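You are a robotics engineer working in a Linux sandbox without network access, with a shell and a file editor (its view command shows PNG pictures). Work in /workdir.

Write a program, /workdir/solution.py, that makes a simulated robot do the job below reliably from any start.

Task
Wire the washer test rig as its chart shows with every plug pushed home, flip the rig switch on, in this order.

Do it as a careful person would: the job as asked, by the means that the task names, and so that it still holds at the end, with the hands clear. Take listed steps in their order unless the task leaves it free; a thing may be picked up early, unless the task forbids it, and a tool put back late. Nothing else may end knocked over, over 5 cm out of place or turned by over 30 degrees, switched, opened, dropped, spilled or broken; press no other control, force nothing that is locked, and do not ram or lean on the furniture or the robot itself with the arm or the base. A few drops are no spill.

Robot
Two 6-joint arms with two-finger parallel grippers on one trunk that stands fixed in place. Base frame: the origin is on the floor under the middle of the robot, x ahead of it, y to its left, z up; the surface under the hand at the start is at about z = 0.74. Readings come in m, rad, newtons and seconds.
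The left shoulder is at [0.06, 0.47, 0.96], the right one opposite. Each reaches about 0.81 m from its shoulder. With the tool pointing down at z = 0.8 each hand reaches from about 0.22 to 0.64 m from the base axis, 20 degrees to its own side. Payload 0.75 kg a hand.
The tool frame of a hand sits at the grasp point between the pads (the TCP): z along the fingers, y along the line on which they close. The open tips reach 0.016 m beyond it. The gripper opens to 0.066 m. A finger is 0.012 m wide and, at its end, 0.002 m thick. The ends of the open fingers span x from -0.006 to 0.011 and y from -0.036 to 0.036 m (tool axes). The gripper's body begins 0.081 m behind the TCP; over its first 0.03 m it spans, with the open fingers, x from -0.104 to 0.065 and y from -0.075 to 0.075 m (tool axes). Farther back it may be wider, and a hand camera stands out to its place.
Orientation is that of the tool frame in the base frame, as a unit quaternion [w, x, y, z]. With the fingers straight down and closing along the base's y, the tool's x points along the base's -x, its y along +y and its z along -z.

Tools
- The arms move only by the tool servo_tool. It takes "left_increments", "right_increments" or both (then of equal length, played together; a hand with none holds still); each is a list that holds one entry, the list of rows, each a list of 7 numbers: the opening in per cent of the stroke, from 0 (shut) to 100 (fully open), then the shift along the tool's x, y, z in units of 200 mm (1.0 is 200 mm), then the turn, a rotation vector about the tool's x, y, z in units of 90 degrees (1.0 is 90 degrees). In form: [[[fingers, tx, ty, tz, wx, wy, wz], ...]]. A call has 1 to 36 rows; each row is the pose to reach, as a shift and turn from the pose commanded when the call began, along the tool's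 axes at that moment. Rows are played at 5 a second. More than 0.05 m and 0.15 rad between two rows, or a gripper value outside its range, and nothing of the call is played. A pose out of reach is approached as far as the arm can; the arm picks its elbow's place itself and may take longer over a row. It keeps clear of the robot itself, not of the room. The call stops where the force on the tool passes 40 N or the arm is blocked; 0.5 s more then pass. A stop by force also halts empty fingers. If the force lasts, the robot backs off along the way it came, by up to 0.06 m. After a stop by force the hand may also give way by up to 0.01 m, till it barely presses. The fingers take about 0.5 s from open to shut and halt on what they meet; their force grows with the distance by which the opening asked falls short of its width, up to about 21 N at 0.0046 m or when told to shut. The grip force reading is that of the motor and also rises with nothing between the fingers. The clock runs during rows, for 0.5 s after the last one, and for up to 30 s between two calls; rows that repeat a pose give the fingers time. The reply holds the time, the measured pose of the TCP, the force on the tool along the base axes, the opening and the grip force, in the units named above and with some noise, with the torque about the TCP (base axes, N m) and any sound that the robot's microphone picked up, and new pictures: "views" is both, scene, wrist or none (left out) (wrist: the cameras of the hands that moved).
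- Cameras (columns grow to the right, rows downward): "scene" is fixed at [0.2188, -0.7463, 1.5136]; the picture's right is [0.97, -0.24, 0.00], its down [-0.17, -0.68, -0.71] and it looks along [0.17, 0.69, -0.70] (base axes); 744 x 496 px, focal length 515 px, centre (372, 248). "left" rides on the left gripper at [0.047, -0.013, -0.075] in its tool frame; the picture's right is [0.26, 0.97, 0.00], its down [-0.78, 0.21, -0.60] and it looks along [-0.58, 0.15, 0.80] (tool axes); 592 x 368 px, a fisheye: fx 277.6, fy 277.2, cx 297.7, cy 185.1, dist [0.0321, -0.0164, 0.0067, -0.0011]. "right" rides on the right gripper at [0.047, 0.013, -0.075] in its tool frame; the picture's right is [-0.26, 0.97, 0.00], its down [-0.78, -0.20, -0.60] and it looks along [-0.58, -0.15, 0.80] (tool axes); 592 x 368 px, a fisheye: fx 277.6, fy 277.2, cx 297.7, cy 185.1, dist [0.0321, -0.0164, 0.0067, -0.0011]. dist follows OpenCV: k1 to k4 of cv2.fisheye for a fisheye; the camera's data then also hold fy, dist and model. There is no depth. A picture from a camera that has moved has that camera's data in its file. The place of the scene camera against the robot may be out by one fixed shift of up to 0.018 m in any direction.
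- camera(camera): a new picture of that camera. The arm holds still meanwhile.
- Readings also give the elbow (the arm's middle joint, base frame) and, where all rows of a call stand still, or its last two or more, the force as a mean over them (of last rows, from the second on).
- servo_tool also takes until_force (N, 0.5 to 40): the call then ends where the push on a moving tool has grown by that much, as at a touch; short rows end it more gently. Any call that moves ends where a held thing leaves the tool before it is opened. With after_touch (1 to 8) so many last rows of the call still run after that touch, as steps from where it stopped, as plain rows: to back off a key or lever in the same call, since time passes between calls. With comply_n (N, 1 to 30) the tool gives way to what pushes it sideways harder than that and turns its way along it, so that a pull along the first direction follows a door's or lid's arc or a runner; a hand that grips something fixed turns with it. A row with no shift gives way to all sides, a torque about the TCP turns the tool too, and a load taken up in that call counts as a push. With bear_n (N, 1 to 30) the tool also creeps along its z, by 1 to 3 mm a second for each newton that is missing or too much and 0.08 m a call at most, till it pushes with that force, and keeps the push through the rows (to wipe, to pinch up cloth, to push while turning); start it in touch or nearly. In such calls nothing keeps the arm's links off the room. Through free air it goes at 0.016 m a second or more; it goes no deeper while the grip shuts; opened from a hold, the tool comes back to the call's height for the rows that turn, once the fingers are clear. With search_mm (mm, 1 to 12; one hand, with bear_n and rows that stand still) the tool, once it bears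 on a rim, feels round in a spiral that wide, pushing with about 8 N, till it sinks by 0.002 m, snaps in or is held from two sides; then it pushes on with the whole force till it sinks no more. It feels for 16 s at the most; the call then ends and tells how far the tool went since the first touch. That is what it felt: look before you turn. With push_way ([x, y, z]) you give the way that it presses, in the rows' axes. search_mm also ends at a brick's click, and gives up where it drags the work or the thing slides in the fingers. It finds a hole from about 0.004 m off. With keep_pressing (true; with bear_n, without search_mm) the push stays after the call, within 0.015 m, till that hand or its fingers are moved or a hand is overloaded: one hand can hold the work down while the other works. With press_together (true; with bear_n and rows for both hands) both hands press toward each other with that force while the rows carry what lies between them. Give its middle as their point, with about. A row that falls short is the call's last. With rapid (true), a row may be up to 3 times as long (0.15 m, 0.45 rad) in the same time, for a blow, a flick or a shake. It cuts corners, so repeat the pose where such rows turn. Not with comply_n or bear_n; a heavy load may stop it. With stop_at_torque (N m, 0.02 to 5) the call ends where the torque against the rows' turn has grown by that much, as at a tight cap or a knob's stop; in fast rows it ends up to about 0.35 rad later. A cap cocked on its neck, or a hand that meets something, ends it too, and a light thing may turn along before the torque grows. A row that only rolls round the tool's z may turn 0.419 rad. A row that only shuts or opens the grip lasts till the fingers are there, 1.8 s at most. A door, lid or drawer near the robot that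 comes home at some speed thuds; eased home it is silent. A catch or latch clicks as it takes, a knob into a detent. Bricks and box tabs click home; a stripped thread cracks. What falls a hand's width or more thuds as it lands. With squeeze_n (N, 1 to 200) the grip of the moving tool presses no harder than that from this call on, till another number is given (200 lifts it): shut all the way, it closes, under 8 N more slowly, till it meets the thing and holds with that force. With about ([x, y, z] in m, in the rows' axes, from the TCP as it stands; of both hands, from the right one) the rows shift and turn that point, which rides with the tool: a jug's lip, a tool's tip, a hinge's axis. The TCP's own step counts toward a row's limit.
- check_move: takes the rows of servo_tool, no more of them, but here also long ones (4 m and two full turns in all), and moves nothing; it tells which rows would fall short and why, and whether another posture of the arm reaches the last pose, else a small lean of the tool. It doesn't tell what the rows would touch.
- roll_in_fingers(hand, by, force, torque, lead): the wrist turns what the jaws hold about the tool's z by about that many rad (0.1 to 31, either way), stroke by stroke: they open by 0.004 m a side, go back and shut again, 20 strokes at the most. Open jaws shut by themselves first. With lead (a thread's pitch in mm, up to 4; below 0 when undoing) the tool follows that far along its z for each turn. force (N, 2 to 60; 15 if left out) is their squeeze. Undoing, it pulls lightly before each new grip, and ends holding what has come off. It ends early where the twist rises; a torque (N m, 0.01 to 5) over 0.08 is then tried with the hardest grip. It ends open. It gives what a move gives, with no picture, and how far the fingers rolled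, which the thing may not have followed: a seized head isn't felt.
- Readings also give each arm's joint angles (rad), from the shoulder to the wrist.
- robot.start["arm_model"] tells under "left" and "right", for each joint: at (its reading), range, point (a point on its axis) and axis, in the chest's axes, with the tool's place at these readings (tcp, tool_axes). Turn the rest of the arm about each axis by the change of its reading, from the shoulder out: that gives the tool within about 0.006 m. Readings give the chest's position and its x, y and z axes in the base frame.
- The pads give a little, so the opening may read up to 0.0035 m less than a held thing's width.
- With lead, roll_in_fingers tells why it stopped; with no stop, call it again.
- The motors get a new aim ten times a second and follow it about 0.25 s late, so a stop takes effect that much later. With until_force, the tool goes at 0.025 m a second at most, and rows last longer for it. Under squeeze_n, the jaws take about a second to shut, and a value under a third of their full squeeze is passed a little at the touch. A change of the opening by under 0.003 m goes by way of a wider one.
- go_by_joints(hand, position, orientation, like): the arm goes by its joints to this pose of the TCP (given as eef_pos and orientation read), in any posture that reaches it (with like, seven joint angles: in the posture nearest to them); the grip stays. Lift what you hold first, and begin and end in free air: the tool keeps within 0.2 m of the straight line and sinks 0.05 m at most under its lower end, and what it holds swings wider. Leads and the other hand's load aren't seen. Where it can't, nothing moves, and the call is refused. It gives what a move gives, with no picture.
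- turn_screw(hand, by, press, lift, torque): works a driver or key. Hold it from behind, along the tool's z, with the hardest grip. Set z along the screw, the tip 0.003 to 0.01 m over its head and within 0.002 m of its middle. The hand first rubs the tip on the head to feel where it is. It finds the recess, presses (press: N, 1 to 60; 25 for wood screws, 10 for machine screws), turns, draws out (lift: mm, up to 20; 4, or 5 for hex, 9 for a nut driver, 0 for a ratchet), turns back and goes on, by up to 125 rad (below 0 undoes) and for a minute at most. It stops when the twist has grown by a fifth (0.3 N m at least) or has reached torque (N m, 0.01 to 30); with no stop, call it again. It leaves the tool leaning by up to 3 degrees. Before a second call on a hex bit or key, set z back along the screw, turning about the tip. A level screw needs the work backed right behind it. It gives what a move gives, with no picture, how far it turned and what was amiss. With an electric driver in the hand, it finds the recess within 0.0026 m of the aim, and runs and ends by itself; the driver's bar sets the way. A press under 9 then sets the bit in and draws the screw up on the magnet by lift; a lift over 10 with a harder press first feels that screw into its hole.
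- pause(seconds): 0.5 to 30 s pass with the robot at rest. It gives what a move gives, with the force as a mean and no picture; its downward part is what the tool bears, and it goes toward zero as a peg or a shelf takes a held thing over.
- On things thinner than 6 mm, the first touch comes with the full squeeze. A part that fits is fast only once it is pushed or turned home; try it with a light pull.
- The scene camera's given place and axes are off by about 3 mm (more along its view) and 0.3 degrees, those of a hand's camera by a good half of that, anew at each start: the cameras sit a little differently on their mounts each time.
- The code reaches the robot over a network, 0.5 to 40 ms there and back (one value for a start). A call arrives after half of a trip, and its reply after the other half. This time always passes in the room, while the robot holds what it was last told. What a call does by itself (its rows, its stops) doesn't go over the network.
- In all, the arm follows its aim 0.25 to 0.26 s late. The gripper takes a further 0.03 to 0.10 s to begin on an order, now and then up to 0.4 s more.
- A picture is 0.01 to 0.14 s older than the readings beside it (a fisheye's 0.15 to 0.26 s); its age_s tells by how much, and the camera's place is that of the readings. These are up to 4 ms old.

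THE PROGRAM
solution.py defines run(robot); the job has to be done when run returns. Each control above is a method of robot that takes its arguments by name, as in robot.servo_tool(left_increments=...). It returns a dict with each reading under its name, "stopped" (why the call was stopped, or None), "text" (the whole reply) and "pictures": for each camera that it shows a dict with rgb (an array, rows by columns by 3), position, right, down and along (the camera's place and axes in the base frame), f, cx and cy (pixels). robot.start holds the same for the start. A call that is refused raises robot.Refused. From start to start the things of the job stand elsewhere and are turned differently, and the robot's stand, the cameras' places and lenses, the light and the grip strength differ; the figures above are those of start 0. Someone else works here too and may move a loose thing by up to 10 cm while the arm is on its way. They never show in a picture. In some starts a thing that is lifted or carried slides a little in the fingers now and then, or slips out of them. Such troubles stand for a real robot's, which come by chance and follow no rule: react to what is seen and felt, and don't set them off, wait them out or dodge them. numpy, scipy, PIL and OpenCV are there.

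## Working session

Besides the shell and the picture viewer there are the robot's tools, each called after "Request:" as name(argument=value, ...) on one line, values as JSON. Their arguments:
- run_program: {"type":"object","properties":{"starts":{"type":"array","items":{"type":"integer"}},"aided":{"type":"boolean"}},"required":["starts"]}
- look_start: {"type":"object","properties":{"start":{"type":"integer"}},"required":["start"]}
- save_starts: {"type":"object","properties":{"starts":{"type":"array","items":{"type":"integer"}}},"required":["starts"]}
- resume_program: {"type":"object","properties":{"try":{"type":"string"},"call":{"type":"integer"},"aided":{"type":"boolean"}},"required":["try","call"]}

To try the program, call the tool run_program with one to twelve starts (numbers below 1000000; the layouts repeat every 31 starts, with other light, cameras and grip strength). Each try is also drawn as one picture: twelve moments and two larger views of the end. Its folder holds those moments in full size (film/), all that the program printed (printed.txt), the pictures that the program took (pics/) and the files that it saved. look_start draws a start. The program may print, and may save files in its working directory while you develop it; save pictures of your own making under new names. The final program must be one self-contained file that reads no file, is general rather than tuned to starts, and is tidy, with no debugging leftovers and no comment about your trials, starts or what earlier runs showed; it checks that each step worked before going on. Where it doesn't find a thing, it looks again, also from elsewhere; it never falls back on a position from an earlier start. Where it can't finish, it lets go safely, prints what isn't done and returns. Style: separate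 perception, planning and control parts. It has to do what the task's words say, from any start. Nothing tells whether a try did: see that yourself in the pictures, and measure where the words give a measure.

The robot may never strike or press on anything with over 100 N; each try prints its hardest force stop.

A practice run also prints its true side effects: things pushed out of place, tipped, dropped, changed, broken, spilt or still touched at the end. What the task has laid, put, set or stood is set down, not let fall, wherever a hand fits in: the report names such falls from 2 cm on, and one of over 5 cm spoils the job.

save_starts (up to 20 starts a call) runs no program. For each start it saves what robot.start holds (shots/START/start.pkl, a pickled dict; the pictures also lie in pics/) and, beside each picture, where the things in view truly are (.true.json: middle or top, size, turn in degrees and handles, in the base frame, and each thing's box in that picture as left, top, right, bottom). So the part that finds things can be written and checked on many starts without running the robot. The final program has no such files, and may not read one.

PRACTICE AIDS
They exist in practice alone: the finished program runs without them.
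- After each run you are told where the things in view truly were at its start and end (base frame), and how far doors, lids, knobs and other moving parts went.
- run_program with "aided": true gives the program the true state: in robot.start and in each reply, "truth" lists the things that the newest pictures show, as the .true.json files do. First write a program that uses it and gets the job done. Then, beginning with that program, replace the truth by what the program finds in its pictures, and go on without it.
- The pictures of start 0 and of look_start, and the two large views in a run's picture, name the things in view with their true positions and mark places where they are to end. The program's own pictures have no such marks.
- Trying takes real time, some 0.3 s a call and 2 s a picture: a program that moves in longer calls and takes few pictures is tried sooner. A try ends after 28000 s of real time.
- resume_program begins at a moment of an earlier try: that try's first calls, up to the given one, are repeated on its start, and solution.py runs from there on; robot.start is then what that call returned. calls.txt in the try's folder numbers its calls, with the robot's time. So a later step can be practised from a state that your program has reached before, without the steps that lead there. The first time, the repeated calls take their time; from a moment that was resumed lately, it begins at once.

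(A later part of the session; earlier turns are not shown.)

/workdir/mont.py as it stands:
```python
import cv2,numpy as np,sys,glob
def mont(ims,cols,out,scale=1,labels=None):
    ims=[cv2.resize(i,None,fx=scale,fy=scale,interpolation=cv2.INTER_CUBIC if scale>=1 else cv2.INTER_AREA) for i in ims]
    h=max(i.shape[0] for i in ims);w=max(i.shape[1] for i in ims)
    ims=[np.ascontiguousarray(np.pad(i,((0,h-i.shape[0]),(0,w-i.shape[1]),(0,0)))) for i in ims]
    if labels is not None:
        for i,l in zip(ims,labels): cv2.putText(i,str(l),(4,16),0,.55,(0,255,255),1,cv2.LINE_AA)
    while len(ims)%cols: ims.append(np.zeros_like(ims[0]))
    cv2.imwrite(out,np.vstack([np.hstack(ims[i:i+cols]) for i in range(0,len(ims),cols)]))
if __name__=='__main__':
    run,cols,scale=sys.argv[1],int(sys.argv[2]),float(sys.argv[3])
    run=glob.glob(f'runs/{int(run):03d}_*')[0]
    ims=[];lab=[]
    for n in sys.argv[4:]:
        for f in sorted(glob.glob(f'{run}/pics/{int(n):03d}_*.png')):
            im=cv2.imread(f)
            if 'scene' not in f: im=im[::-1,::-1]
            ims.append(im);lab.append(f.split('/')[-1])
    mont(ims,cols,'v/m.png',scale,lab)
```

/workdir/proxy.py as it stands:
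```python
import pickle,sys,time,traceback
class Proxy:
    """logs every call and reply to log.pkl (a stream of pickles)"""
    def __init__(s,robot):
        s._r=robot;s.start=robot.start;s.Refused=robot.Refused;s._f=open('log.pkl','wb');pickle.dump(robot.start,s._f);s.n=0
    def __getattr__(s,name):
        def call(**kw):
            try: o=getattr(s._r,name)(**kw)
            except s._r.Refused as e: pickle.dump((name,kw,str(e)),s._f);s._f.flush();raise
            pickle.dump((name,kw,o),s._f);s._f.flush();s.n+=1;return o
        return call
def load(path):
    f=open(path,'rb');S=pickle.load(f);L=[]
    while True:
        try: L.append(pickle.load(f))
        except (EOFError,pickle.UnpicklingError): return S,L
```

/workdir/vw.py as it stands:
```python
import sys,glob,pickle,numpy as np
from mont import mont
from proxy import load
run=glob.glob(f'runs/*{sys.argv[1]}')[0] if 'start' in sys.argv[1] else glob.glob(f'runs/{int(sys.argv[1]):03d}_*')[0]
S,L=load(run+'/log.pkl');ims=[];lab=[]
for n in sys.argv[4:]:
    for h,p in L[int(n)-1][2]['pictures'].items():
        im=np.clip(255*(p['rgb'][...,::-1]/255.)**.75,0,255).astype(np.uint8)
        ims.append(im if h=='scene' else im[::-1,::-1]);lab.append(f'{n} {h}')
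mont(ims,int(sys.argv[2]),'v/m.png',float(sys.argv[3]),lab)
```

```bash
cd /workdir; python3 summ.py 26 | grep -v "| stroke \["
```

```text
== runs/026_start120  245  443  647 
  27 GREEN D | feed [3.3 0.8 0.4] [-12.5  -9.8   3.5]
  81 RED B | seen [-152.   150.6    8.7] -12.1 fit 0.775 up 0.999 marks 8
  81 RED B | stroke moved the plug
  86 RED B | drawn out
  92 RED B | TROUBLE the RED plug rolled over in the fingers
 116 RED B | drawn out
 232 PURPLE MOTOR | inspect A 0.914 [ -2.2  -0.8   0.7 -27.  -11.7  -7.1]
  max push 31 near 37 snaps 12
== runs/026_start121  233  408  576 
  38 YELLOW F | drawn out
 146 BLUE A | stroke moved the plug
 153 BLUE A | drawn out
 208 PURPLE MOTOR | feed [ 0.5  1.4 -5. ] [-22.   -1.8   6.1]
 209 PURPLE MOTOR | feed [ 0.4  1.5 -7.6] [-25.   -1.6   6.2]
  max push 31 near 36 snaps 12
== runs/026_start122  245  450  653 
   4  | chart 6 4 -0.122
  62 PURPLE C | STOPPED stopped in row 10 (right hand): the held thing left the tool; the commanded pose is now the measured one
  62 PURPLE C | TROUBLE the plug slipped out of the fingers
 109 BLUE DRAIN PUMP | held 0.873 [ 4.3  0.7  1.5 -6.3  3.9 20.7] marks 3
 127 BLUE A | stroke moved the plug
 133 BLUE A | TROUBLE the plug slipped out of the fingers
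 208 BLUE A | drawn out
  max push 32 near 31 snaps 12
== runs/026_start123  199  379  570 
 100 ORANGE HEAT SENSOR | seen [-106.6  -86.2    7.7] 1.6 fit 0.720 up 1.000 marks 10
  max push 31 near 26 snaps 12
== runs/026_start125  223  400  577 
  33 GREEN D | plan left 5.7 45 0.004 0 [-14. -22.  46.]
  38 GREEN D | held 0.588 [-2.2 -0.   1.7 -2.3 17.3  6.1] marks 9
  51 GREEN D | seated D 0.925 [-1.9 -0.5  0.9 -2.3 16.5  4. ]
 123 BLUE A | drawn out
  max push 27 near 37 snaps 12
== runs/026_start126  211  415  604 
   4  | chart 0 0 0.000
  11  | chart 0 0 0.000
  15  | chart 0 0 0.000
  16  | chart 0 0 0.000
  38 YELLOW F | drawn out
  71 ORANGE E | feed [ 3.1  1.3 -0.5] [-12.8 -12.6   5.5]
  84 YELLOW LEVEL SWITCH | held 0.856 [   2.     0.    -8.6    4.6 -201.9    2.5] marks 7
 167 BLUE DRAIN PUMP | plan left 5.1 15 0.004 24 [-14. 395.  46.]
 172 BLUE DRAIN PUMP | held 0.766 [  8.2   0.1   0.3   7.5 -23.3 -24.9] marks 4
 198 PURPLE MOTOR | inspect C 0.845 [-2.2 -0.6  0.7 -6.4 12.1 -0.3]
  max push 32 near 25 snaps 12
== runs/026_start127  210  379  566 
  66 YELLOW LEVEL SWITCH | held 0.827 [  -0.    -0.    -0.3    5.1 -113.7   -2. ] marks 5
 198 PURPLE MOTOR | inspect A 0.931 [ -2.2  -0.7   1.2 -38.   -0.7  -8.7]
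  max push 27 near 30 snaps 12
== runs/026_start128  203  378  570 
   4  | chart 6 5 -0.081
  87 PURPLE C | down [ 1.6 -2.5  3.5] [-4.1  4.8  2.3]
 188 PURPLE MOTOR | inspect E 0.975 [ -2.3   0.9   1.2  -4.2 -19.2   3.1]
  max push 32 near 28 snaps 12
== runs/026_start143  206  383  566 
  26 PURPLE C | seated C 0.986 [-2.1  0.2  0.1  0.6 -5.6 -4.7]
 165 BLUE A | drawn out
  max push 34 near 30 snaps 12
== runs/026_start144  220  402  576 
  36 GREEN D | drawn out
 152 YELLOW F | drawn out
 205 PURPLE MOTOR | inspect E 0.987 [-2.1  0.6  0.9  9.7  4.1 -2.6]
 205 PURPLE MOTOR | inspect D 0.946 [-1.9  0.1  0.9 11.4  7.9 -8.7]
  max push 33 near 28 snaps 12
== runs/026_start145  228  435  629 
  46 PURPLE C | seated C 0.945 [-2.  -0.9  0.5 -1.9  0.6  3.6]
 119 GREEN D | held 0.718 [   0.3   -0.2   -2.3  -11.2 -402.9   11.1] marks 4
 124 GREEN D | TROUBLE the GREEN plug didn't go into D
 154 GREEN D | seated D 0.932 [ -3.5   0.7   1.1  -4.6  12.8 -11.9]
 190 RED DOOR LOCK | held 0.786 [   0.     0.1   -0.8  -11.2 -176.8    0.4] marks 7
 204 BLUE DRAIN PUMP | held 0.738 [ 0.1 -0.   5.3  7.9 11.4 -7.5] marks 2
  max push 29 near 33 snaps 12
== runs/026_start146  219  402  583 
  58 RED B | seated B 0.961 [-2.2 -0.8  0.8 -5.3  8.   9.4]
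  78 BLUE A | seen [-128.5   30.6    8.1] 7.1 fit 0.769 up 0.999 marks 5
  80 BLUE A | down [ 1.8 -0.1  2.5] [-7.  10.2  3.1]
 208 PURPLE MOTOR | inspect B 0.995 [-2.8 -0.1  1.  -0.6 -2.  -4.4]
  max push 28 near 34 snaps 12
```

```bash
cd /workdir; grep chart runs/026_start126/log.txt; grep -h "chart" runs/02[0346]_*/log.txt | awk '{print $1,$5,$6}' | sort | uniq -c; python3 vw.py 026_start126 3 0.8 4 11 15 16 17 2
```

```text
   4   13   32 chart 0 0 0.000
  11   36   76 chart 0 0 0.000
  15   50   95 chart 0 0 0.000
  16   54  102 chart 0 0 0.000
  17   59  110 chart 4 6 0.115
  19   70  123 chart 6 6 0.118
      1 10 6 6
      1 11 0 0
      1 11 4 6
      2 11 5 6
      3 11 6 6
      2 14 6 6
      1 15 0 0
      3 15 6 6
      1 16 0 0
      1 17 4 6
      1 19 6 6
      4 4 0 0
      3 4 5 6
      1 4 6 4
      1 4 6 5
     18 4 6 6
```

View /workdir/v/m.png

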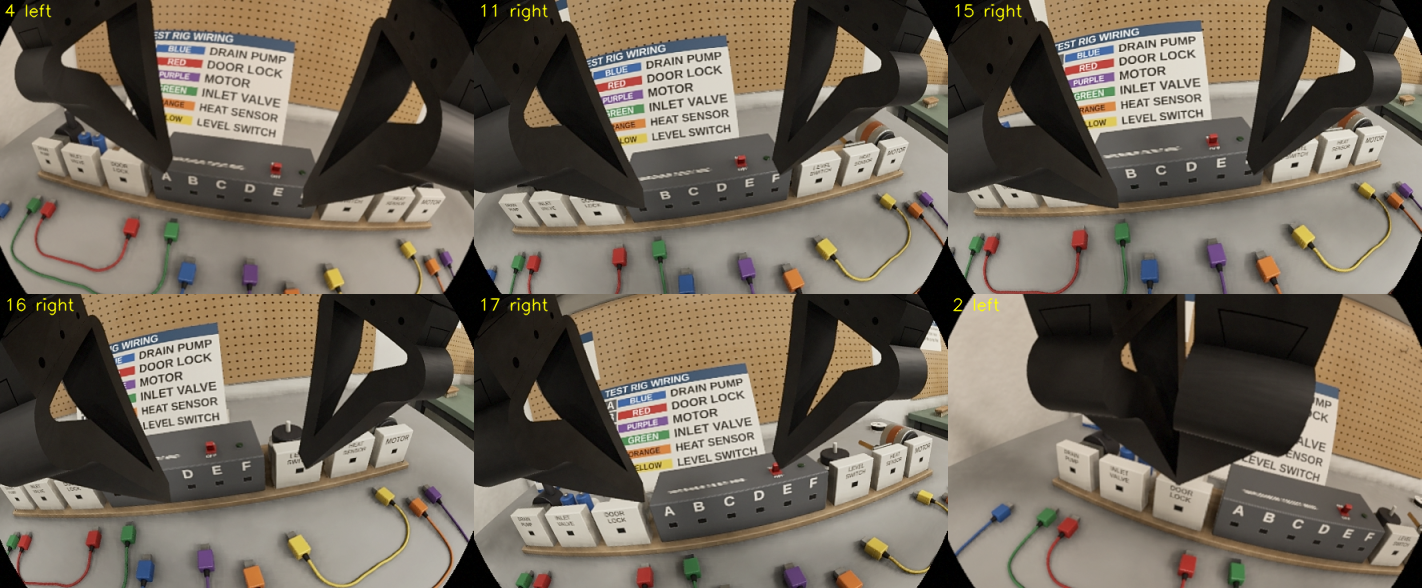

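Request:
run_program(starts=[147,148,149,150,151,152,153,154,155,156,157,158])

```text
start 147: the program ran to its end; ended at 417 s after 229 calls; force stops 0; side effects: none; picture: runs/027_start147/film.png
truly, at the start (base frame, m): blue lead middle [0.341, 0.353, 0.743]; blue plug middle [0.465, 0.151, 0.748], turned -91.0 degrees; blue plug middle [0.473, 0.551, 0.748], turned -91.0 degrees; green lead middle [0.346, 0.344, 0.743]; green plug middle [0.434, 0.192, 0.748], turned -94.0 degrees; green plug middle [0.455, 0.481, 0.748], turned -94.0 degrees; red lead middle [0.385, 0.347, 0.743]; red plug middle [0.428, 0.242, 0.748], turned -105.0 degrees; red plug middle [0.474, 0.416, 0.748], turned -105.0 degrees; yellow lead middle [0.323, -0.129, 0.743]; yellow plug middle [0.39, -0.037, 0.748], turned -88.0 degrees; yellow plug middle [0.396, -0.217, 0.748], turned -88.0 degrees; orange lead middle [0.372, -0.139, 0.743]; orange plug middle [0.463, 0.011, 0.748], turned -87.0 degrees; orange plug middle [0.478, -0.278, 0.748], turned -87.0 degrees; purple lead middle [0.293, -0.143, 0.742]
truly, at the end (base frame, m): blue lead middle [0.38, 0.349, 0.754]; blue plug middle [0.526, 0.21, 0.786], turned -90.0 degrees; blue plug middle [0.526, 0.495, 0.786], turned -90.0 degrees; green lead middle [0.435, 0.236, 0.767]; green plug middle [0.526, 0.078, 0.786], turned -90.0 degrees; green plug middle [0.526, 0.395, 0.786], turned -90.0 degrees; red lead middle [0.449, 0.23, 0.773]; red plug middle [0.526, 0.166, 0.786], turned -90.0 degrees; red plug middle [0.526, 0.295, 0.786], turned -90.0 degrees; yellow lead middle [0.446, -0.059, 0.768]; yellow plug middle [0.526, -0.011, 0.786], turned -87.0 degrees; yellow plug middle [0.526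, -0.096, 0.786], turned -88.0 degrees; orange lead middle [0.418, -0.079, 0.76]; orange plug middle [0.527, 0.034, 0.786], turned -90.0 degrees; purple lead middle [0.4, -0.085, 0.754]; purple plug middle [0.525, 0.122, 0.786], turned -90.0 degrees
Done: every plug is home and the rig is switched on.

start 148: the program ran to its end; ended at 401 s after 210 calls; force stops 0; side effects: none; picture: runs/027_start148/film.png
truly, at the start (base frame, m): blue lead middle [0.277, 0.183, 0.743]; blue plug middle [0.384, -0.029, 0.748], turned -96.0 degrees; blue plug middle [0.426, 0.369, 0.748], turned -96.0 degrees; green lead middle [0.268, 0.132, 0.744]; green plug middle [0.407, 0.024, 0.748], turned -72.0 degrees; green plug middle [0.317, 0.301, 0.748], turned -72.0 degrees; red lead middle [0.332, 0.247, 0.743]; red plug middle [0.365, 0.141, 0.748], turned -111.0 degrees; red plug middle [0.428, 0.309, 0.748], turned -111.0 degrees; yellow lead middle [0.314, -0.307, 0.743]; yellow plug middle [0.357, -0.201, 0.748], turned -74.0 degrees; yellow plug middle [0.405, -0.375, 0.748], turned -74.0 degrees; orange lead middle [0.293, -0.275, 0.743]; orange plug middle [0.414, -0.148, 0.748], turned -99.0 degrees; orange plug middle [0.368, -0.434, 0.748], turned -99.0 degrees; purple lead middle [0.258, -0.276, 0.743]
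truly, at the end (base frame, m): blue lead middle [0.33, 0.187, 0.754]; blue plug middle [0.475, 0.06, 0.786], turned -90.0 degrees; blue plug middle [0.476, 0.345, 0.786], turned -90.0 degrees; green lead middle [0.387, 0.085, 0.762]; green plug middle [0.476, -0.072, 0.786], turned -90.0 degrees; green plug middle [0.475, 0.244, 0.786], turned -89.0 degrees; red lead middle [0.399, 0.076, 0.774]; red plug middle [0.475, 0.016, 0.786], turned -90.0 degrees; red plug middle [0.476, 0.145, 0.786], turned -90.0 degrees; yellow lead middle [0.395, -0.203, 0.77]; yellow plug middle [0.475, -0.16, 0.786], turned -91.0 degrees; yellow plug middle [0.476, -0.245, 0.786], turned -90.0 degrees; orange lead middle [0.368, -0.229, 0.759]; orange plug middle [0.476, -0.116, 0.786], turned -90.0 degrees; orange plug middle [0.476, -0.345, 0.786], turned -90.0 degrees; purple lead middle [0.35, -0.235, 0.754]
Done: every plug is home and the rig is switched on.

start 149: the program ran to its end; ended at 384 s after 211 calls; force stops 0; side effects: none; picture: runs/027_start149/film.png
truly, at the start (base frame, m): blue lead middle [0.284, 0.178, 0.743]; blue plug middle [0.417, -0.018, 0.748], turned -88.0 degrees; blue plug middle [0.406, 0.382, 0.748], turned -88.0 degrees; green lead middle [0.235, 0.147, 0.744]; green plug middle [0.338, 0.005, 0.748], turned -88.0 degrees; green plug middle [0.329, 0.295, 0.748], turned -88.0 degrees; red lead middle [0.335, 0.124, 0.743]; red plug middle [0.422, 0.051, 0.748], turned -77.0 degrees; red plug middle [0.383, 0.227, 0.748], turned -77.0 degrees; yellow lead middle [0.331, -0.291, 0.743]; yellow plug middle [0.379, -0.188, 0.748], turned -77.0 degrees; yellow plug middle [0.418, -0.364, 0.748], turned -77.0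 degrees; orange lead middle [0.259, -0.29, 0.744]; orange plug middle [0.352, -0.141, 0.748], turned -87.0 degrees; orange plug middle [0.363, -0.431, 0.748], turned -88.0 degrees; purple lead middle [0.292, -0.306, 0.743]
truly, at the end (base frame, m): blue lead middle [0.331, 0.197, 0.755]; blue plug middle [0.476, 0.06, 0.786], turned -90.0 degrees; blue plug middle [0.476, 0.345, 0.786], turned -90.0 degrees; green lead middle [0.384, 0.086, 0.768]; green plug middle [0.476, -0.072, 0.786], turned -90.0 degrees; green plug middle [0.476, 0.245, 0.786], turned -90.0 degrees; red lead middle [0.4, 0.08, 0.77]; red plug middle [0.476, 0.016, 0.786], turned -90.0 degrees; red plug middle [0.476, 0.145, 0.786], turned -90.0 degrees; yellow lead middle [0.396, -0.202, 0.771]; yellow plug middle [0.476, -0.16, 0.786], turned -90.0 degrees; yellow plug middle [0.476, -0.245, 0.786], turned -90.0 degrees; orange lead middle [0.367, -0.228, 0.761]; orange plug middle [0.475, -0.116, 0.786], turned -91.0 degrees; purple lead middle [0.352, -0.247, 0.754]; purple plug middle [0.476, -0.028, 0.786], turned -90.0 degrees
Done: every plug is home and the rig is switched on.

start 150: the program ran to its end; ended at 693 s after 339 calls; force stops 0; side effects: none; picture: runs/027_start150/film.png
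truly, at the start (base frame, m): blue lead middle [0.322, 0.326, 0.743]; blue plug middle [0.465, 0.138, 0.748], turned -85.0 degrees; blue plug middle [0.431, 0.537, 0.748], turned -85.0 degrees; green lead middle [0.293, 0.324, 0.744]; green plug middle [0.388, 0.166, 0.748], turned -98.0 degrees; green plug middle [0.395, 0.456, 0.748], turned -97.0 degrees; red lead middle [0.37, 0.383, 0.743]; red plug middle [0.395, 0.286, 0.748], turned -116.0 degrees; red plug middle [0.475, 0.449, 0.748], turned -116.0 degrees; yellow lead middle [0.361, -0.118, 0.745]; yellow plug middle [0.443, -0.048, 0.748], turned -107.0 degrees; yellow plug middle [0.414, -0.221, 0.748], turned -104.0 degrees; orange lead middle [0.355, -0.149, 0.745]; orange plug middle [0.441, 0.006, 0.748], turned -82.0 degrees; orange plug middle [0.462, -0.281, 0.748], turned -81.0 degrees; purple lead middle [0.347, -0.128, 0.743]
truly, at the end (base frame, m): blue lead middle [0.434, 0.281, 0.76]; blue plug middle [0.525, 0.21, 0.786], turned -90.0 degrees; blue plug middle [0.526, 0.495, 0.786], turned -89.0 degrees; green lead middle [0.439, 0.244, 0.763]; green plug middle [0.526, 0.078, 0.786], turned -90.0 degrees; green plug middle [0.526, 0.395, 0.786], turned -90.0 degrees; red lead middle [0.453, 0.209, 0.777]; red plug middle [0.526, 0.165, 0.786], turned -89.0 degrees; red plug middle [0.525, 0.295, 0.786], turned -90.0 degrees; yellow lead middle [0.451, -0.059, 0.764]; yellow plug middle [0.526, -0.01, 0.786], turned -91.0 degrees; yellow plug middle [0.525, -0.095, 0.786], turned -89.0 degrees; orange lead middle [0.428, -0.077, 0.761]; orange plug middle [0.526, -0.195, 0.786], turned -90.0 degrees; orange plug middle [0.42, -0.005, 0.75], turned -169.0 degrees; purple lead middle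 [0.419, -0.08, 0.755]
Setback: the fingers didn't get hold of the ORANGE plug.
Setback: there is no plug in D.
Setback: the ORANGE plug lay on its side.
Setback: the GREEN plug lies otherwise than it seemed.
Setback: the ORANGE plug lay on its side.
Setback: the ORANGE plug lay on its side.
Setback: there is no plug in A.
Not done: the rig is not switched on; sockets left to wire: E.

start 151: the program ran to its end; ended at 412 s after 222 calls; force stops 0; side effects: none; picture: runs/027_start151/film.png
truly, at the start (base frame, m): blue lead middle [0.232, 0.191, 0.72]; blue plug middle [0.363, -0.002, 0.748], turned -91.0 degrees; blue plug middle [0.347, 0.397, 0.748], turned -85.0 degrees; green lead middle [0.274, 0.2, 0.743]; green plug middle [0.363, 0.049, 0.748], turned -94.0 degrees; green plug middle [0.382, 0.338, 0.748], turned -94.0 degrees; red lead middle [0.319, 0.224, 0.743]; red plug middle [0.341, 0.113, 0.748], turned -116.0 degrees; red plug middle [0.421, 0.274, 0.748], turned -116.0 degrees; yellow lead middle [0.349, -0.296, 0.743]; yellow plug middle [0.424, -0.211, 0.748], turned -94.0 degrees; yellow plug middle [0.411, -0.39, 0.748], turned -94.0 degrees; orange lead middle [0.258, -0.29, 0.743]; orange plug middle [0.352, -0.141, 0.748], turned -88.0 degrees; orange plug middle [0.362, -0.431, 0.748], turned -88.0 degrees; purple lead middle [0.229, -0.298, 0.718]
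truly, at the end (base frame, m): blue lead middle [0.328, 0.198, 0.754]; blue plug middle [0.476, 0.06, 0.786], turned -90.0 degrees; blue plug middle [0.476, 0.345, 0.786], turned -90.0 degrees; green lead middle [0.384, 0.086, 0.766]; green plug middle [0.475, -0.072, 0.786], turned -90.0 degrees; green plug middle [0.476, 0.245, 0.786], turned -90.0 degrees; red lead middle [0.398, 0.08, 0.773]; red plug middle [0.476, 0.016, 0.786], turned -90.0 degrees; red plug middle [0.476, 0.145, 0.786], turned -90.0 degrees; yellow lead middle [0.395, -0.202, 0.771]; yellow plug middle [0.476, -0.16, 0.786], turned -91.0 degrees; yellow plug middle [0.475, -0.245, 0.786], turned -90.0 degrees; orange lead middle [0.368, -0.229, 0.76]; orange plug middle [0.476, -0.116, 0.786], turned -90.0 degrees; orange plug middle [0.475, -0.345, 0.786], turned -90.0 degrees; purple lead middle [0.351, -0.233, 0.755]
Done: every plug is home and the rig is switched on.

start 152: the program ran to its end; ended at 401 s after 216 calls; force stops 0; side effects: none; picture: runs/027_start152/film.png
truly, at the start (base frame, m): blue lead middle [0.229, 0.239, 0.723]; blue plug middle [0.338, 0.03, 0.748], turned -97.0 degrees; blue plug middle [0.374, 0.428, 0.748], turned -89.0 degrees; green lead middle [0.21, 0.212, 0.732]; green plug middle [0.316, 0.077, 0.748], turned -85.0 degrees; green plug middle [0.299, 0.366, 0.748], turned -83.0 degrees; red lead middle [0.313, 0.208, 0.743]; red plug middle [0.379, 0.116, 0.748], turned -92.0 degrees; red plug middle [0.384, 0.296, 0.748], turned -92.0 degrees; yellow lead middle [0.328, -0.238, 0.743]; yellow plug middle [0.387, -0.141, 0.748], turned -84.0 degrees; yellow plug middle [0.407, -0.32, 0.748], turned -84.0 degrees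; orange lead middle [0.251, -0.235, 0.743]; orange plug middle [0.339, -0.083, 0.748], turned -86.0 degrees; orange plug middle [0.361, -0.373, 0.748], turned -86.0 degrees; purple lead middle [0.226, -0.236, 0.725]
truly, at the end (base frame, m): blue lead middle [0.326, 0.25, 0.754]; blue plug middle [0.476, 0.11, 0.786], turned -90.0 degrees; blue plug middle [0.476, 0.395, 0.786], turned -89.0 degrees; green lead middle [0.39, 0.136, 0.758]; green plug middle [0.476, -0.022, 0.786], turned -90.0 degrees; green plug middle [0.476, 0.295, 0.786], turned -90.0 degrees; red lead middle [0.436, 0.1, 0.772]; red plug middle [0.476, 0.195, 0.786], turned -89.0 degrees; red plug middle [0.476, 0.066, 0.786], turned -90.0 degrees; yellow lead middle [0.395, -0.152, 0.77]; yellow plug middle [0.476, -0.11, 0.786], turned -90.0 degrees; yellow plug middle [0.475, -0.195, 0.786], turned -90.0 degrees; orange lead middle [0.368, -0.179, 0.759]; orange plug middle [0.476, -0.066, 0.786], turned -90.0 degrees; purple lead middle [0.349, -0.184, 0.754]; purple plug middle [0.476, 0.022, 0.786], turned -90.0 degrees
Done: every plug is home and the rig is switched on.

start 153: the program ran to its end; ended at 378 s after 207 calls; force stops 0; side effects: none; picture: runs/027_start153/film.png
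truly, at the start (base frame, m): blue lead middle [0.246, 0.199, 0.743]; blue plug middle [0.359, -0.009, 0.748], turned -94.0 degrees; blue plug middle [0.388, 0.39, 0.748], turned -94.0 degrees; green lead middle [0.282, 0.161, 0.743]; green plug middle [0.416, 0.048, 0.748], turned -74.0 degrees; green plug middle [0.338, 0.327, 0.748], turned -74.0 degrees; red lead middle [0.349, 0.182, 0.743]; red plug middle [0.425, 0.097, 0.748], turned -86.0 degrees; red plug middle [0.411, 0.277, 0.748], turned -86.0 degrees; yellow lead middle [0.322, -0.292, 0.743]; yellow plug middle [0.404, -0.213, 0.748], turned -98.0 degrees; yellow plug middle [0.377, -0.391, 0.748], turned -98.0 degrees; orange lead middle [0.286, -0.319, 0.744]; orange plug middle [0.312, -0.157, 0.748], turned -72.0 degrees; orange plug middle [0.444, -0.409, 0.748], turned -66.0 degrees; purple lead middle [0.299, -0.284, 0.743]
truly, at the end (base frame, m): blue lead middle [0.327, 0.2, 0.754]; blue plug middle [0.476, 0.06, 0.786], turned -90.0 degrees; blue plug middle [0.475, 0.345, 0.786], turned -90.0 degrees; green lead middle [0.384, 0.086, 0.767]; green plug middle [0.476, -0.072, 0.786], turned -90.0 degrees; green plug middle [0.476, 0.245, 0.786], turned -89.0 degrees; red lead middle [0.398, 0.081, 0.773]; red plug middle [0.476, 0.016, 0.786], turned -90.0 degrees; red plug middle [0.476, 0.145, 0.786], turned -90.0 degrees; yellow lead middle [0.395, -0.203, 0.771]; yellow plug middle [0.475, -0.16, 0.786], turned -90.0 degrees; yellow plug middle [0.476, -0.245, 0.786], turned -90.0 degrees; orange lead middle [0.367, -0.229, 0.76]; orange plug middle [0.475, -0.116, 0.786], turned -90.0 degrees; orange plug middle [0.476, -0.345, 0.786], turned -90.0 degrees; purple lead middle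 [0.351, -0.237, 0.754]
Done: every plug is home and the rig is switched on.

start 154: the program ran to its end; ended at 386 s after 202 calls; force stops 0; side effects: none; picture: runs/027_start154/film.png
truly, at the start (base frame, m): blue lead middle [0.299, 0.198, 0.743]; blue plug middle [0.407, -0.006, 0.748], turned -91.0 degrees; blue plug middle [0.428, 0.392, 0.748], turned -91.0 degrees; green lead middle [0.278, 0.166, 0.744]; green plug middle [0.41, 0.044, 0.748], turned -82.0 degrees; green plug middle [0.347, 0.323, 0.748], turned -80.0 degrees; red lead middle [0.325, 0.189, 0.743]; red plug middle [0.371, 0.085, 0.748], turned -104.0 degrees; red plug middle [0.414, 0.26, 0.748], turned -104.0 degrees; yellow lead middle [0.301, -0.272, 0.743]; yellow plug middle [0.386, -0.197, 0.748], turned -101.0 degrees; yellow plug middle [0.351, -0.374, 0.748], turned -101.0 degrees; orange lead middle [0.29, -0.284, 0.743]; orange plug middle [0.383, -0.136, 0.748], turned -88.0 degrees; orange plug middle [0.394, -0.426, 0.748], turned -88.0 degrees; purple lead middle [0.239, -0.295, 0.741]
truly, at the end (base frame, m): blue lead middle [0.331, 0.201, 0.753]; blue plug middle [0.475, 0.06, 0.786], turned -89.0 degrees; blue plug middle [0.476, 0.345, 0.786], turned -90.0 degrees; green lead middle [0.384, 0.087, 0.765]; green plug middle [0.475, -0.072, 0.785], turned -90.0 degrees; green plug middle [0.476, 0.245, 0.786], turned -90.0 degrees; red lead middle [0.398, 0.08, 0.775]; red plug middle [0.476, 0.016, 0.786], turned -90.0 degrees; red plug middle [0.476, 0.145, 0.786], turned -89.0 degrees; yellow lead middle [0.397, -0.197, 0.766]; yellow plug middle [0.476, -0.16, 0.786], turned -90.0 degrees; yellow plug middle [0.476, -0.245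, 0.786], turned -90.0 degrees; orange lead middle [0.384, -0.197, 0.764]; orange plug middle [0.476, -0.345, 0.786], turned -90.0 degrees; orange plug middle [0.476, -0.116, 0.786], turned -90.0 degrees; purple lead middle [0.349, -0.239, 0.755]
Done: every plug is home and the rig is switched on.

start 155: the program ran to its end; ended at 392 s after 206 calls; force stops 0; side effects: none; picture: runs/027_start155/film.png
truly, at the start (base frame, m): blue lead middle [0.305, 0.26, 0.743]; blue plug middle [0.398, 0.042, 0.748], turned -100.0 degrees; blue plug middle [0.464, 0.437, 0.748], turned -100.0 degrees; green lead middle [0.333, 0.226, 0.743]; green plug middle [0.456, 0.101, 0.748], turned -80.0 degrees; green plug middle [0.404, 0.387, 0.748], turned -80.0 degrees; red lead middle [0.362, 0.227, 0.743]; red plug middle [0.452, 0.158, 0.748], turned -75.0 degrees; red plug middle [0.405, 0.331, 0.748], turned -75.0 degrees; yellow lead middle [0.379, -0.247, 0.744]; yellow plug middle [0.452, -0.163, 0.748], turned -94.0 degrees; yellow plug middle [0.447, -0.335, 0.748], turned -90.0 degrees; orange lead middle [0.379, -0.245, 0.744]; orange plug middle [0.472, -0.099, 0.748], turned -88.0 degrees; orange plug middle [0.481, -0.389, 0.748], turned -91.0 degrees; purple lead middle [0.299, -0.266, 0.742]
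truly, at the end (base frame, m): blue lead middle [0.382, 0.249, 0.755]; blue plug middle [0.525, 0.11, 0.786], turned -90.0 degrees; blue plug middle [0.526, 0.395, 0.786], turned -90.0 degrees; green lead middle [0.438, 0.135, 0.764]; green plug middle [0.526, -0.022, 0.786], turned -90.0 degrees; green plug middle [0.526, 0.295, 0.786], turned -89.0 degrees; red lead middle [0.45, 0.135, 0.771]; red plug middle [0.526, 0.066, 0.786], turned -90.0 degrees; red plug middle [0.526, 0.195, 0.786], turned -90.0 degrees; yellow lead middle [0.447, -0.149, 0.766]; yellow plug middle [0.526, -0.11, 0.786], turned -90.0 degrees; yellow plug middle [0.526, -0.195, 0.786], turned -90.0 degrees; orange lead middle [0.428, -0.197, 0.761]; orange plug middle [0.526, -0.066, 0.786], turned -90.0 degrees; orange plug middle [0.526, -0.295, 0.786], turned -90.0 degrees; purple lead middle [0.401, -0.19, 0.754]
truly, parts that move: rig switch turns from 0 (shut) to 50 (open) degrees: -0 at the start, -0 to -0 on the way, -0 at the end
Done: every plug is home and the rig is switched on.

start 156: the program ran to its end; ended at 391 s after 209 calls; force stops 0; side effects: none; picture: runs/027_start156/film.png
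truly, at the start (base frame, m): blue lead middle [0.309, 0.279, 0.743]; blue plug middle [0.388, 0.056, 0.748], turned -103.0 degrees; blue plug middle [0.478, 0.445, 0.748], turned -103.0 degrees; green lead middle [0.358, 0.26, 0.743]; green plug middle [0.445, 0.108, 0.748], turned -95.0 degrees; green plug middle [0.468, 0.397, 0.748], turned -95.0 degrees; red lead middle [0.376, 0.264, 0.743]; red plug middle [0.442, 0.172, 0.748], turned -92.0 degrees; red plug middle [0.449, 0.352, 0.748], turned -92.0 degrees; yellow lead middle [0.38, -0.257, 0.743]; yellow plug middle [0.43, -0.156, 0.748], turned -79.0 degrees; yellow plug middle [0.465, -0.333, 0.748], turned -79.0 degrees; orange lead middle [0.312, -0.258, 0.743]; orange plug middle [0.401, -0.106, 0.748], turned -86.0 degrees; orange plug middle [0.42, -0.396, 0.748], turned -86.0 degrees; purple lead middle [0.309, -0.274, 0.743]
truly, at the end (base frame, m): blue lead middle [0.377, 0.258, 0.755]; blue plug middle [0.526, 0.11, 0.786], turned -90.0 degrees; blue plug middle [0.526, 0.395, 0.786], turned -90.0 degrees; green lead middle [0.439, 0.137, 0.763]; green plug middle [0.526, -0.022, 0.786], turned -90.0 degrees; green plug middle [0.526, 0.295, 0.786], turned -90.0 degrees; red lead middle [0.449, 0.131, 0.771]; red plug middle [0.525, 0.066, 0.786], turned -90.0 degrees; red plug middle [0.526, 0.195, 0.786], turned -90.0 degrees; yellow lead middle [0.446, -0.153, 0.77]; yellow plug middle [0.526, -0.11, 0.786], turned -91.0 degrees; yellow plug middle [0.526, -0.195, 0.786], turned -90.0 degrees; orange lead middle [0.418, -0.179, 0.759]; orange plug middle [0.526, -0.066, 0.786], turned -90.0 degrees; orange plug middle [0.526, -0.295, 0.786], turned -90.0 degrees; purple lead middle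 [0.401, -0.182, 0.753]
Done: every plug is home and the rig is switched on.

start 157: the program ran to its end; ended at 429 s after 218 calls; force stops 0; side effects: none; picture: runs/027_start157/film.png
truly, at the start (base frame, m): blue lead middle [0.286, 0.291, 0.723]; blue plug middle [0.418, 0.099, 0.748], turned -90.0 degrees; blue plug middle [0.406, 0.498, 0.748], turned -84.0 degrees; green lead middle [0.368, 0.272, 0.743]; green plug middle [0.483, 0.139, 0.748], turned -84.0 degrees; green plug middle [0.45, 0.428, 0.748], turned -84.0 degrees; red lead middle [0.395, 0.287, 0.743]; red plug middle [0.473, 0.206, 0.748], turned -84.0 degrees; red plug middle [0.454, 0.384, 0.748], turned -84.0 degrees; yellow lead middle [0.384, -0.216, 0.743]; yellow plug middle [0.428, -0.111, 0.748], turned -75.0 degrees; yellow plug middle [0.474, -0.285, 0.748], turned -75.0 degrees; orange lead middle [0.314, -0.2, 0.743]; orange plug middle [0.395, -0.044, 0.748], turned -83.0 degrees; orange plug middle [0.429, -0.332, 0.748], turned -83.0 degrees; purple lead middle [0.307, -0.189, 0.743]
truly, at the end (base frame, m): blue lead middle [0.376, 0.308, 0.754]; blue plug middle [0.526, 0.161, 0.786], turned -92.0 degrees; blue plug middle [0.526, 0.445, 0.787], turned -90.0 degrees; green lead middle [0.437, 0.186, 0.764]; green plug middle [0.525, 0.345, 0.786], turned -90.0 degrees; red lead middle [0.449, 0.18, 0.772]; red plug middle [0.526, 0.116, 0.786], turned -90.0 degrees; red plug middle [0.526, 0.245, 0.786], turned -90.0 degrees; yellow lead middle [0.446, -0.103, 0.771]; orange lead middle [0.419, -0.13, 0.76]; orange plug middle [0.526, -0.245, 0.786], turned -90.0 degrees; purple lead middle [0.403, -0.13, 0.753]; purple plug middle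 [0.526, 0.072, 0.786], turned -90.0 degrees; purple plug middle [0.526, -0.345, 0.785], turned -91.0 degrees; rig switch middle [0.578, -0.01, 0.835], turned to 49.9 degrees (shut 0.0, open 50.0)
truly, parts that move: rig switch turns from 0 (shut) to 50 (open) degrees: 49.9 at the start, 49.9 to 49.9 on the way, 49.9 at the end
Done: every plug is home and the rig is switched on.

start 158: the program ran to its end; ended at 395 s after 218 calls; force stops 0; side effects: none; picture: runs/027_start158/film.png
truly, at the start (base frame, m): blue lead middle [0.269, 0.199, 0.743]; blue plug middle [0.403, 0.003, 0.748], turned -88.0 degrees; blue plug middle [0.392, 0.403, 0.748], turned -88.0 degrees; green lead middle [0.283, 0.201, 0.743]; green plug middle [0.361, 0.044, 0.748], turned -96.0 degrees; green plug middle [0.398, 0.331, 0.748], turned -97.0 degrees; red lead middle [0.304, 0.177, 0.743]; red plug middle [0.399, 0.116, 0.748], turned -70.0 degrees; red plug middle [0.339, 0.285, 0.748], turned -70.0 degrees; yellow lead middle [0.321, -0.273, 0.743]; yellow plug middle [0.406, -0.198, 0.748], turned -101.0 degrees; yellow plug middle [0.372, -0.374, 0.748], turned -101.0 degrees; orange lead middle [0.298, -0.309, 0.743]; orange plug middle [0.373, -0.151, 0.748], turned -81.0 degrees; orange plug middle [0.417, -0.438, 0.748], turned -81.0 degrees; purple lead middle [0.256, -0.292, 0.743]
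truly, at the end (base frame, m): blue lead middle [0.327, 0.205, 0.754]; blue plug middle [0.475, 0.06, 0.786], turned -90.0 degrees; blue plug middle [0.476, 0.345, 0.786], turned -90.0 degrees; green lead middle [0.387, 0.087, 0.77]; green plug middle [0.476, -0.072, 0.786], turned -90.0 degrees; green plug middle [0.475, 0.245, 0.786], turned -90.0 degrees; red lead middle [0.398, 0.079, 0.772]; red plug middle [0.476, 0.016, 0.786], turned -90.0 degrees; red plug middle [0.476, 0.145, 0.786], turned -90.0 degrees; yellow lead middle [0.395, -0.203, 0.769]; yellow plug middle [0.476, -0.16, 0.785], turned -90.0 degrees; yellow plug middle [0.476, -0.245, 0.786], turned -90.0 degrees; orange lead middle [0.368, -0.229, 0.759]; orange plug middle [0.476, -0.116, 0.786], turned -90.0 degrees; orange plug middle [0.476, -0.345, 0.786], turned -90.0 degrees; purple lead middle [0.35, -0.234, 0.754]
Done: every plug is home and the rig is switched on.
```

```bash
cd /workdir; python3 summ.py 27 | grep -v "| stroke \[" | grep -v "inspect\|seated" | head -70; grep -n "wire\|TROUBLE" runs/027_start150/log.txt | cut -c1-110
```

```text
== runs/027_start147  228  413  527 
  42 YELLOW F | stroke moved the plug
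  max push 33 near 28 snaps 12
== runs/027_start148  209  397  534 
   4  | chart 0 0 0.000
  11  | chart 0 0 0.000
  15  | chart 0 0 0.000
  63 ORANGE E | down [3.1 2.3 1.1] [0.4 0.3 3. ]
  82 YELLOW F | stroke moved the plug
 159 RED B | feed [ 3.1 -1.2 -0.3] [-13.4  14.1   3.1]
  max push 27 near 26 snaps 12
== runs/027_start149  210  381  516 
 153 GREEN D | seen [-120.1  111.2    6.1] 15.4 fit 0.729 up 0.996 marks 5
 153 GREEN D | stroke moved the plug
 155 GREEN D | seen [-126.   108.8    7.6] 16.1 fit 0.541 up 1.000 marks 5
 158 GREEN D | drawn out
 160 GREEN D | held 0.755 [ 7.4 -0.1  1.1 -3.3 22.3  8.9] marks 5
  max push 30 near 28 snaps 12
== runs/027_start150  338  690  891 
  71 ORANGE E | plan right 2.3 25 0 0 [-160.  -119.1    8. ]
  84 ORANGE E | plan right 1.3 25 0 0 [-160.  -140.7    8. ]
  91 ORANGE E | TROUBLE the fingers didn't get hold of the ORANGE plug
 125 RED B | down [3.2 0.1 0.4] [-7.6  3.9  1.9]
 137 ORANGE E | plan right 1.7 25 0 0 [-125.  -70.    8.]
 142 ORANGE E | drawn out
 170 GREEN D | stroke moved the plug
 175 GREEN D | drawn out
 177 GREEN D | held 0.697 [ -1.3   0.   -5.    4.3 744.4  -4.7] marks 7
 190 GREEN D | push [15.  -4.5 -6.1] [-30.6  16.4   1.5] True False
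 197 GREEN D | push [16.3  4.   2.7] [-7.3  8.8  4.2] True False
 203 GREEN D | push [17.6  2.9  6.5] [-8.1  7.7  3.6] True False
 204 GREEN D | TEXT heard: pop
 210 GREEN D | push [15.9  2.9  0.1] [-7.3  7.6  5.5] True False
 215 GREEN D | TROUBLE there is no plug in D
 247 ORANGE E | TROUBLE the ORANGE plug lay on its side
 250 GREEN D | TROUBLE the GREEN plug lies otherwise than it seemed
 256 ORANGE E | TROUBLE the ORANGE plug lay on its side
 258 GREEN D | plan left 5.7 40 0.004 24 [-14. -22.  46.]
 263 GREEN D | held 0.337 [  4.3   0.1  -5.2  -4.  470.7   2.7] marks 8
 265 GREEN D | feed [ 2.7 -2.1 -2. ] [-17.5  14.6   7.8]
 266 GREEN D | feed [ 3.2 -2.  -2.4] [-20.8  15.4   7.7]
 267 GREEN D | held 0.584 [  3.9   0.1   1.   -7.1 -27.6   8.2] marks 9
 276 ORANGE E | plan left 1.3 25 0 0 [-125.   -77.7    8. ]
 282 ORANGE E | drawn out
 295 ORANGE E | TROUBLE the ORANGE plug lay on its side
 301 ORANGE E | TROUBLE there is no plug in A
  max push 35 near 41 snaps 12
== runs/027_start151  221  408  536 
  17 GREEN D | down [1.  2.3 2.5] [-3.1 -2.7  2.5]
  76 RED B | STOPPED stopped in row 3 (left hand): the held thing left the tool; the commanded pose is now the measured one
  78 RED B | stroke moved the plug
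  83 RED B | drawn out
  max push 30 near 27 snaps 12
== runs/027_start152  215  397  481 
 158 BLUE A | drawn out
  max push 29 near 34 snaps 12
== runs/027_start153  206  374  485 
   4  | chart 6 4 -0.122
 182 PURPLE MOTOR | held 0.860 [  3.8  -0.5   1.7   5.6   3.4 -23.2] marks 2
  max push 32 near 26 snaps 12
== runs/027_start154  201  382  503 
  max push 32 near 27 snaps 12
== runs/027_start155  205  388  512 
  54 BLUE A | drawn out
 111 PURPLE C | feed [ 3.9 -2.   0.1] [-14.5  13.5   4.5]
  max push 29 near 26 snaps 12
== runs/027_start156  208  387  494 
  23 PURPLE C | feed [ 3.5 -0.9 -0.9] [-12.4  13.1   5.2]
  31 GREEN D | plan left 5.6 45 0.004 0 [-14. -22.  46.]
 108 BLUE A | drawn out
5:  13   46   92 wire BLUE A [-74.8  39.3   7.2] 6.2
20:  27   72  128 wire ORANGE HEAT SENSOR [ -96.6 -147.8    7.6] -16.3
37:  44  106  174 wire YELLOW F [ -96.1 -147.7    7.6] -17.2
52:  57  128  206 wire YELLOW LEVEL SWITCH [-130.7 -320.7    7.3] -1.9
67:  70  152  250 wire ORANGE E [ -45.7 -391.3    8.1] -41.3
76:  81  181  292 wire ORANGE E [-164.5 -138.5   14.9] 18.2
84:  91  217  324 TROUBLE the fingers didn't get hold of the ORANGE plug
86:  91  217  324 wire PURPLE MOTOR [ -71.3 -424.8    8.1] -28.3
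101: 105  240  349 wire BLUE DRAIN PUMP [-109.1  436.3    7.1] 6.3
116: 119  263  373 wire RED B [-144.7  188.4    7.4] -25.5
134: 136  290  401 wire ORANGE E [-160.4 -143.2    8. ] 24.1
144: 149  324  444 wire PURPLE C [-59.6 -25.7   7. ] -23.5
159: 164  354  472 wire GREEN D [-123.7   77.4    7.1] -13.4
203: 215  435  630 TROUBLE there is no plug in D
205: 217  443  639 wire RED DOOR LOCK [-58.5 264.1   7. ] 26.8
219: 229  464  659 wire GREEN INLET VALVE [-78.6 290.1   7.2] 15.4
234: 242  484  680 wire ORANGE E [-133.6  -91.2    7.6] 22.7
239: 247  498  692 TROUBLE the ORANGE plug lay on its side
241: 247  498  692 wire GREEN D [-17.1   9.8   9.6] 5.2
246: 250  506  701 TROUBLE the GREEN plug lies otherwise than it seemed
248: 250  506  701 wire ORANGE E [-132.7  -88.4    8.8] 21.7
253: 256  518  711 TROUBLE the ORANGE plug lay on its side
255: 256  518  711 wire GREEN D [-30.7   0.6  15.1] 6.8
275: 275  552  762 wire ORANGE E [-132.4  -83.6    9.7] 25.1
286: 289  577  793 wire ORANGE E [-126.9  -83.2   10. ] 18.3
291: 295  589  803 TROUBLE the ORANGE plug lay on its side
301: 301  601  815 TROUBLE there is no plug in A
308: 305  614  823 wire BLUE A [-40.5 111.4   7.9] 20.7
```

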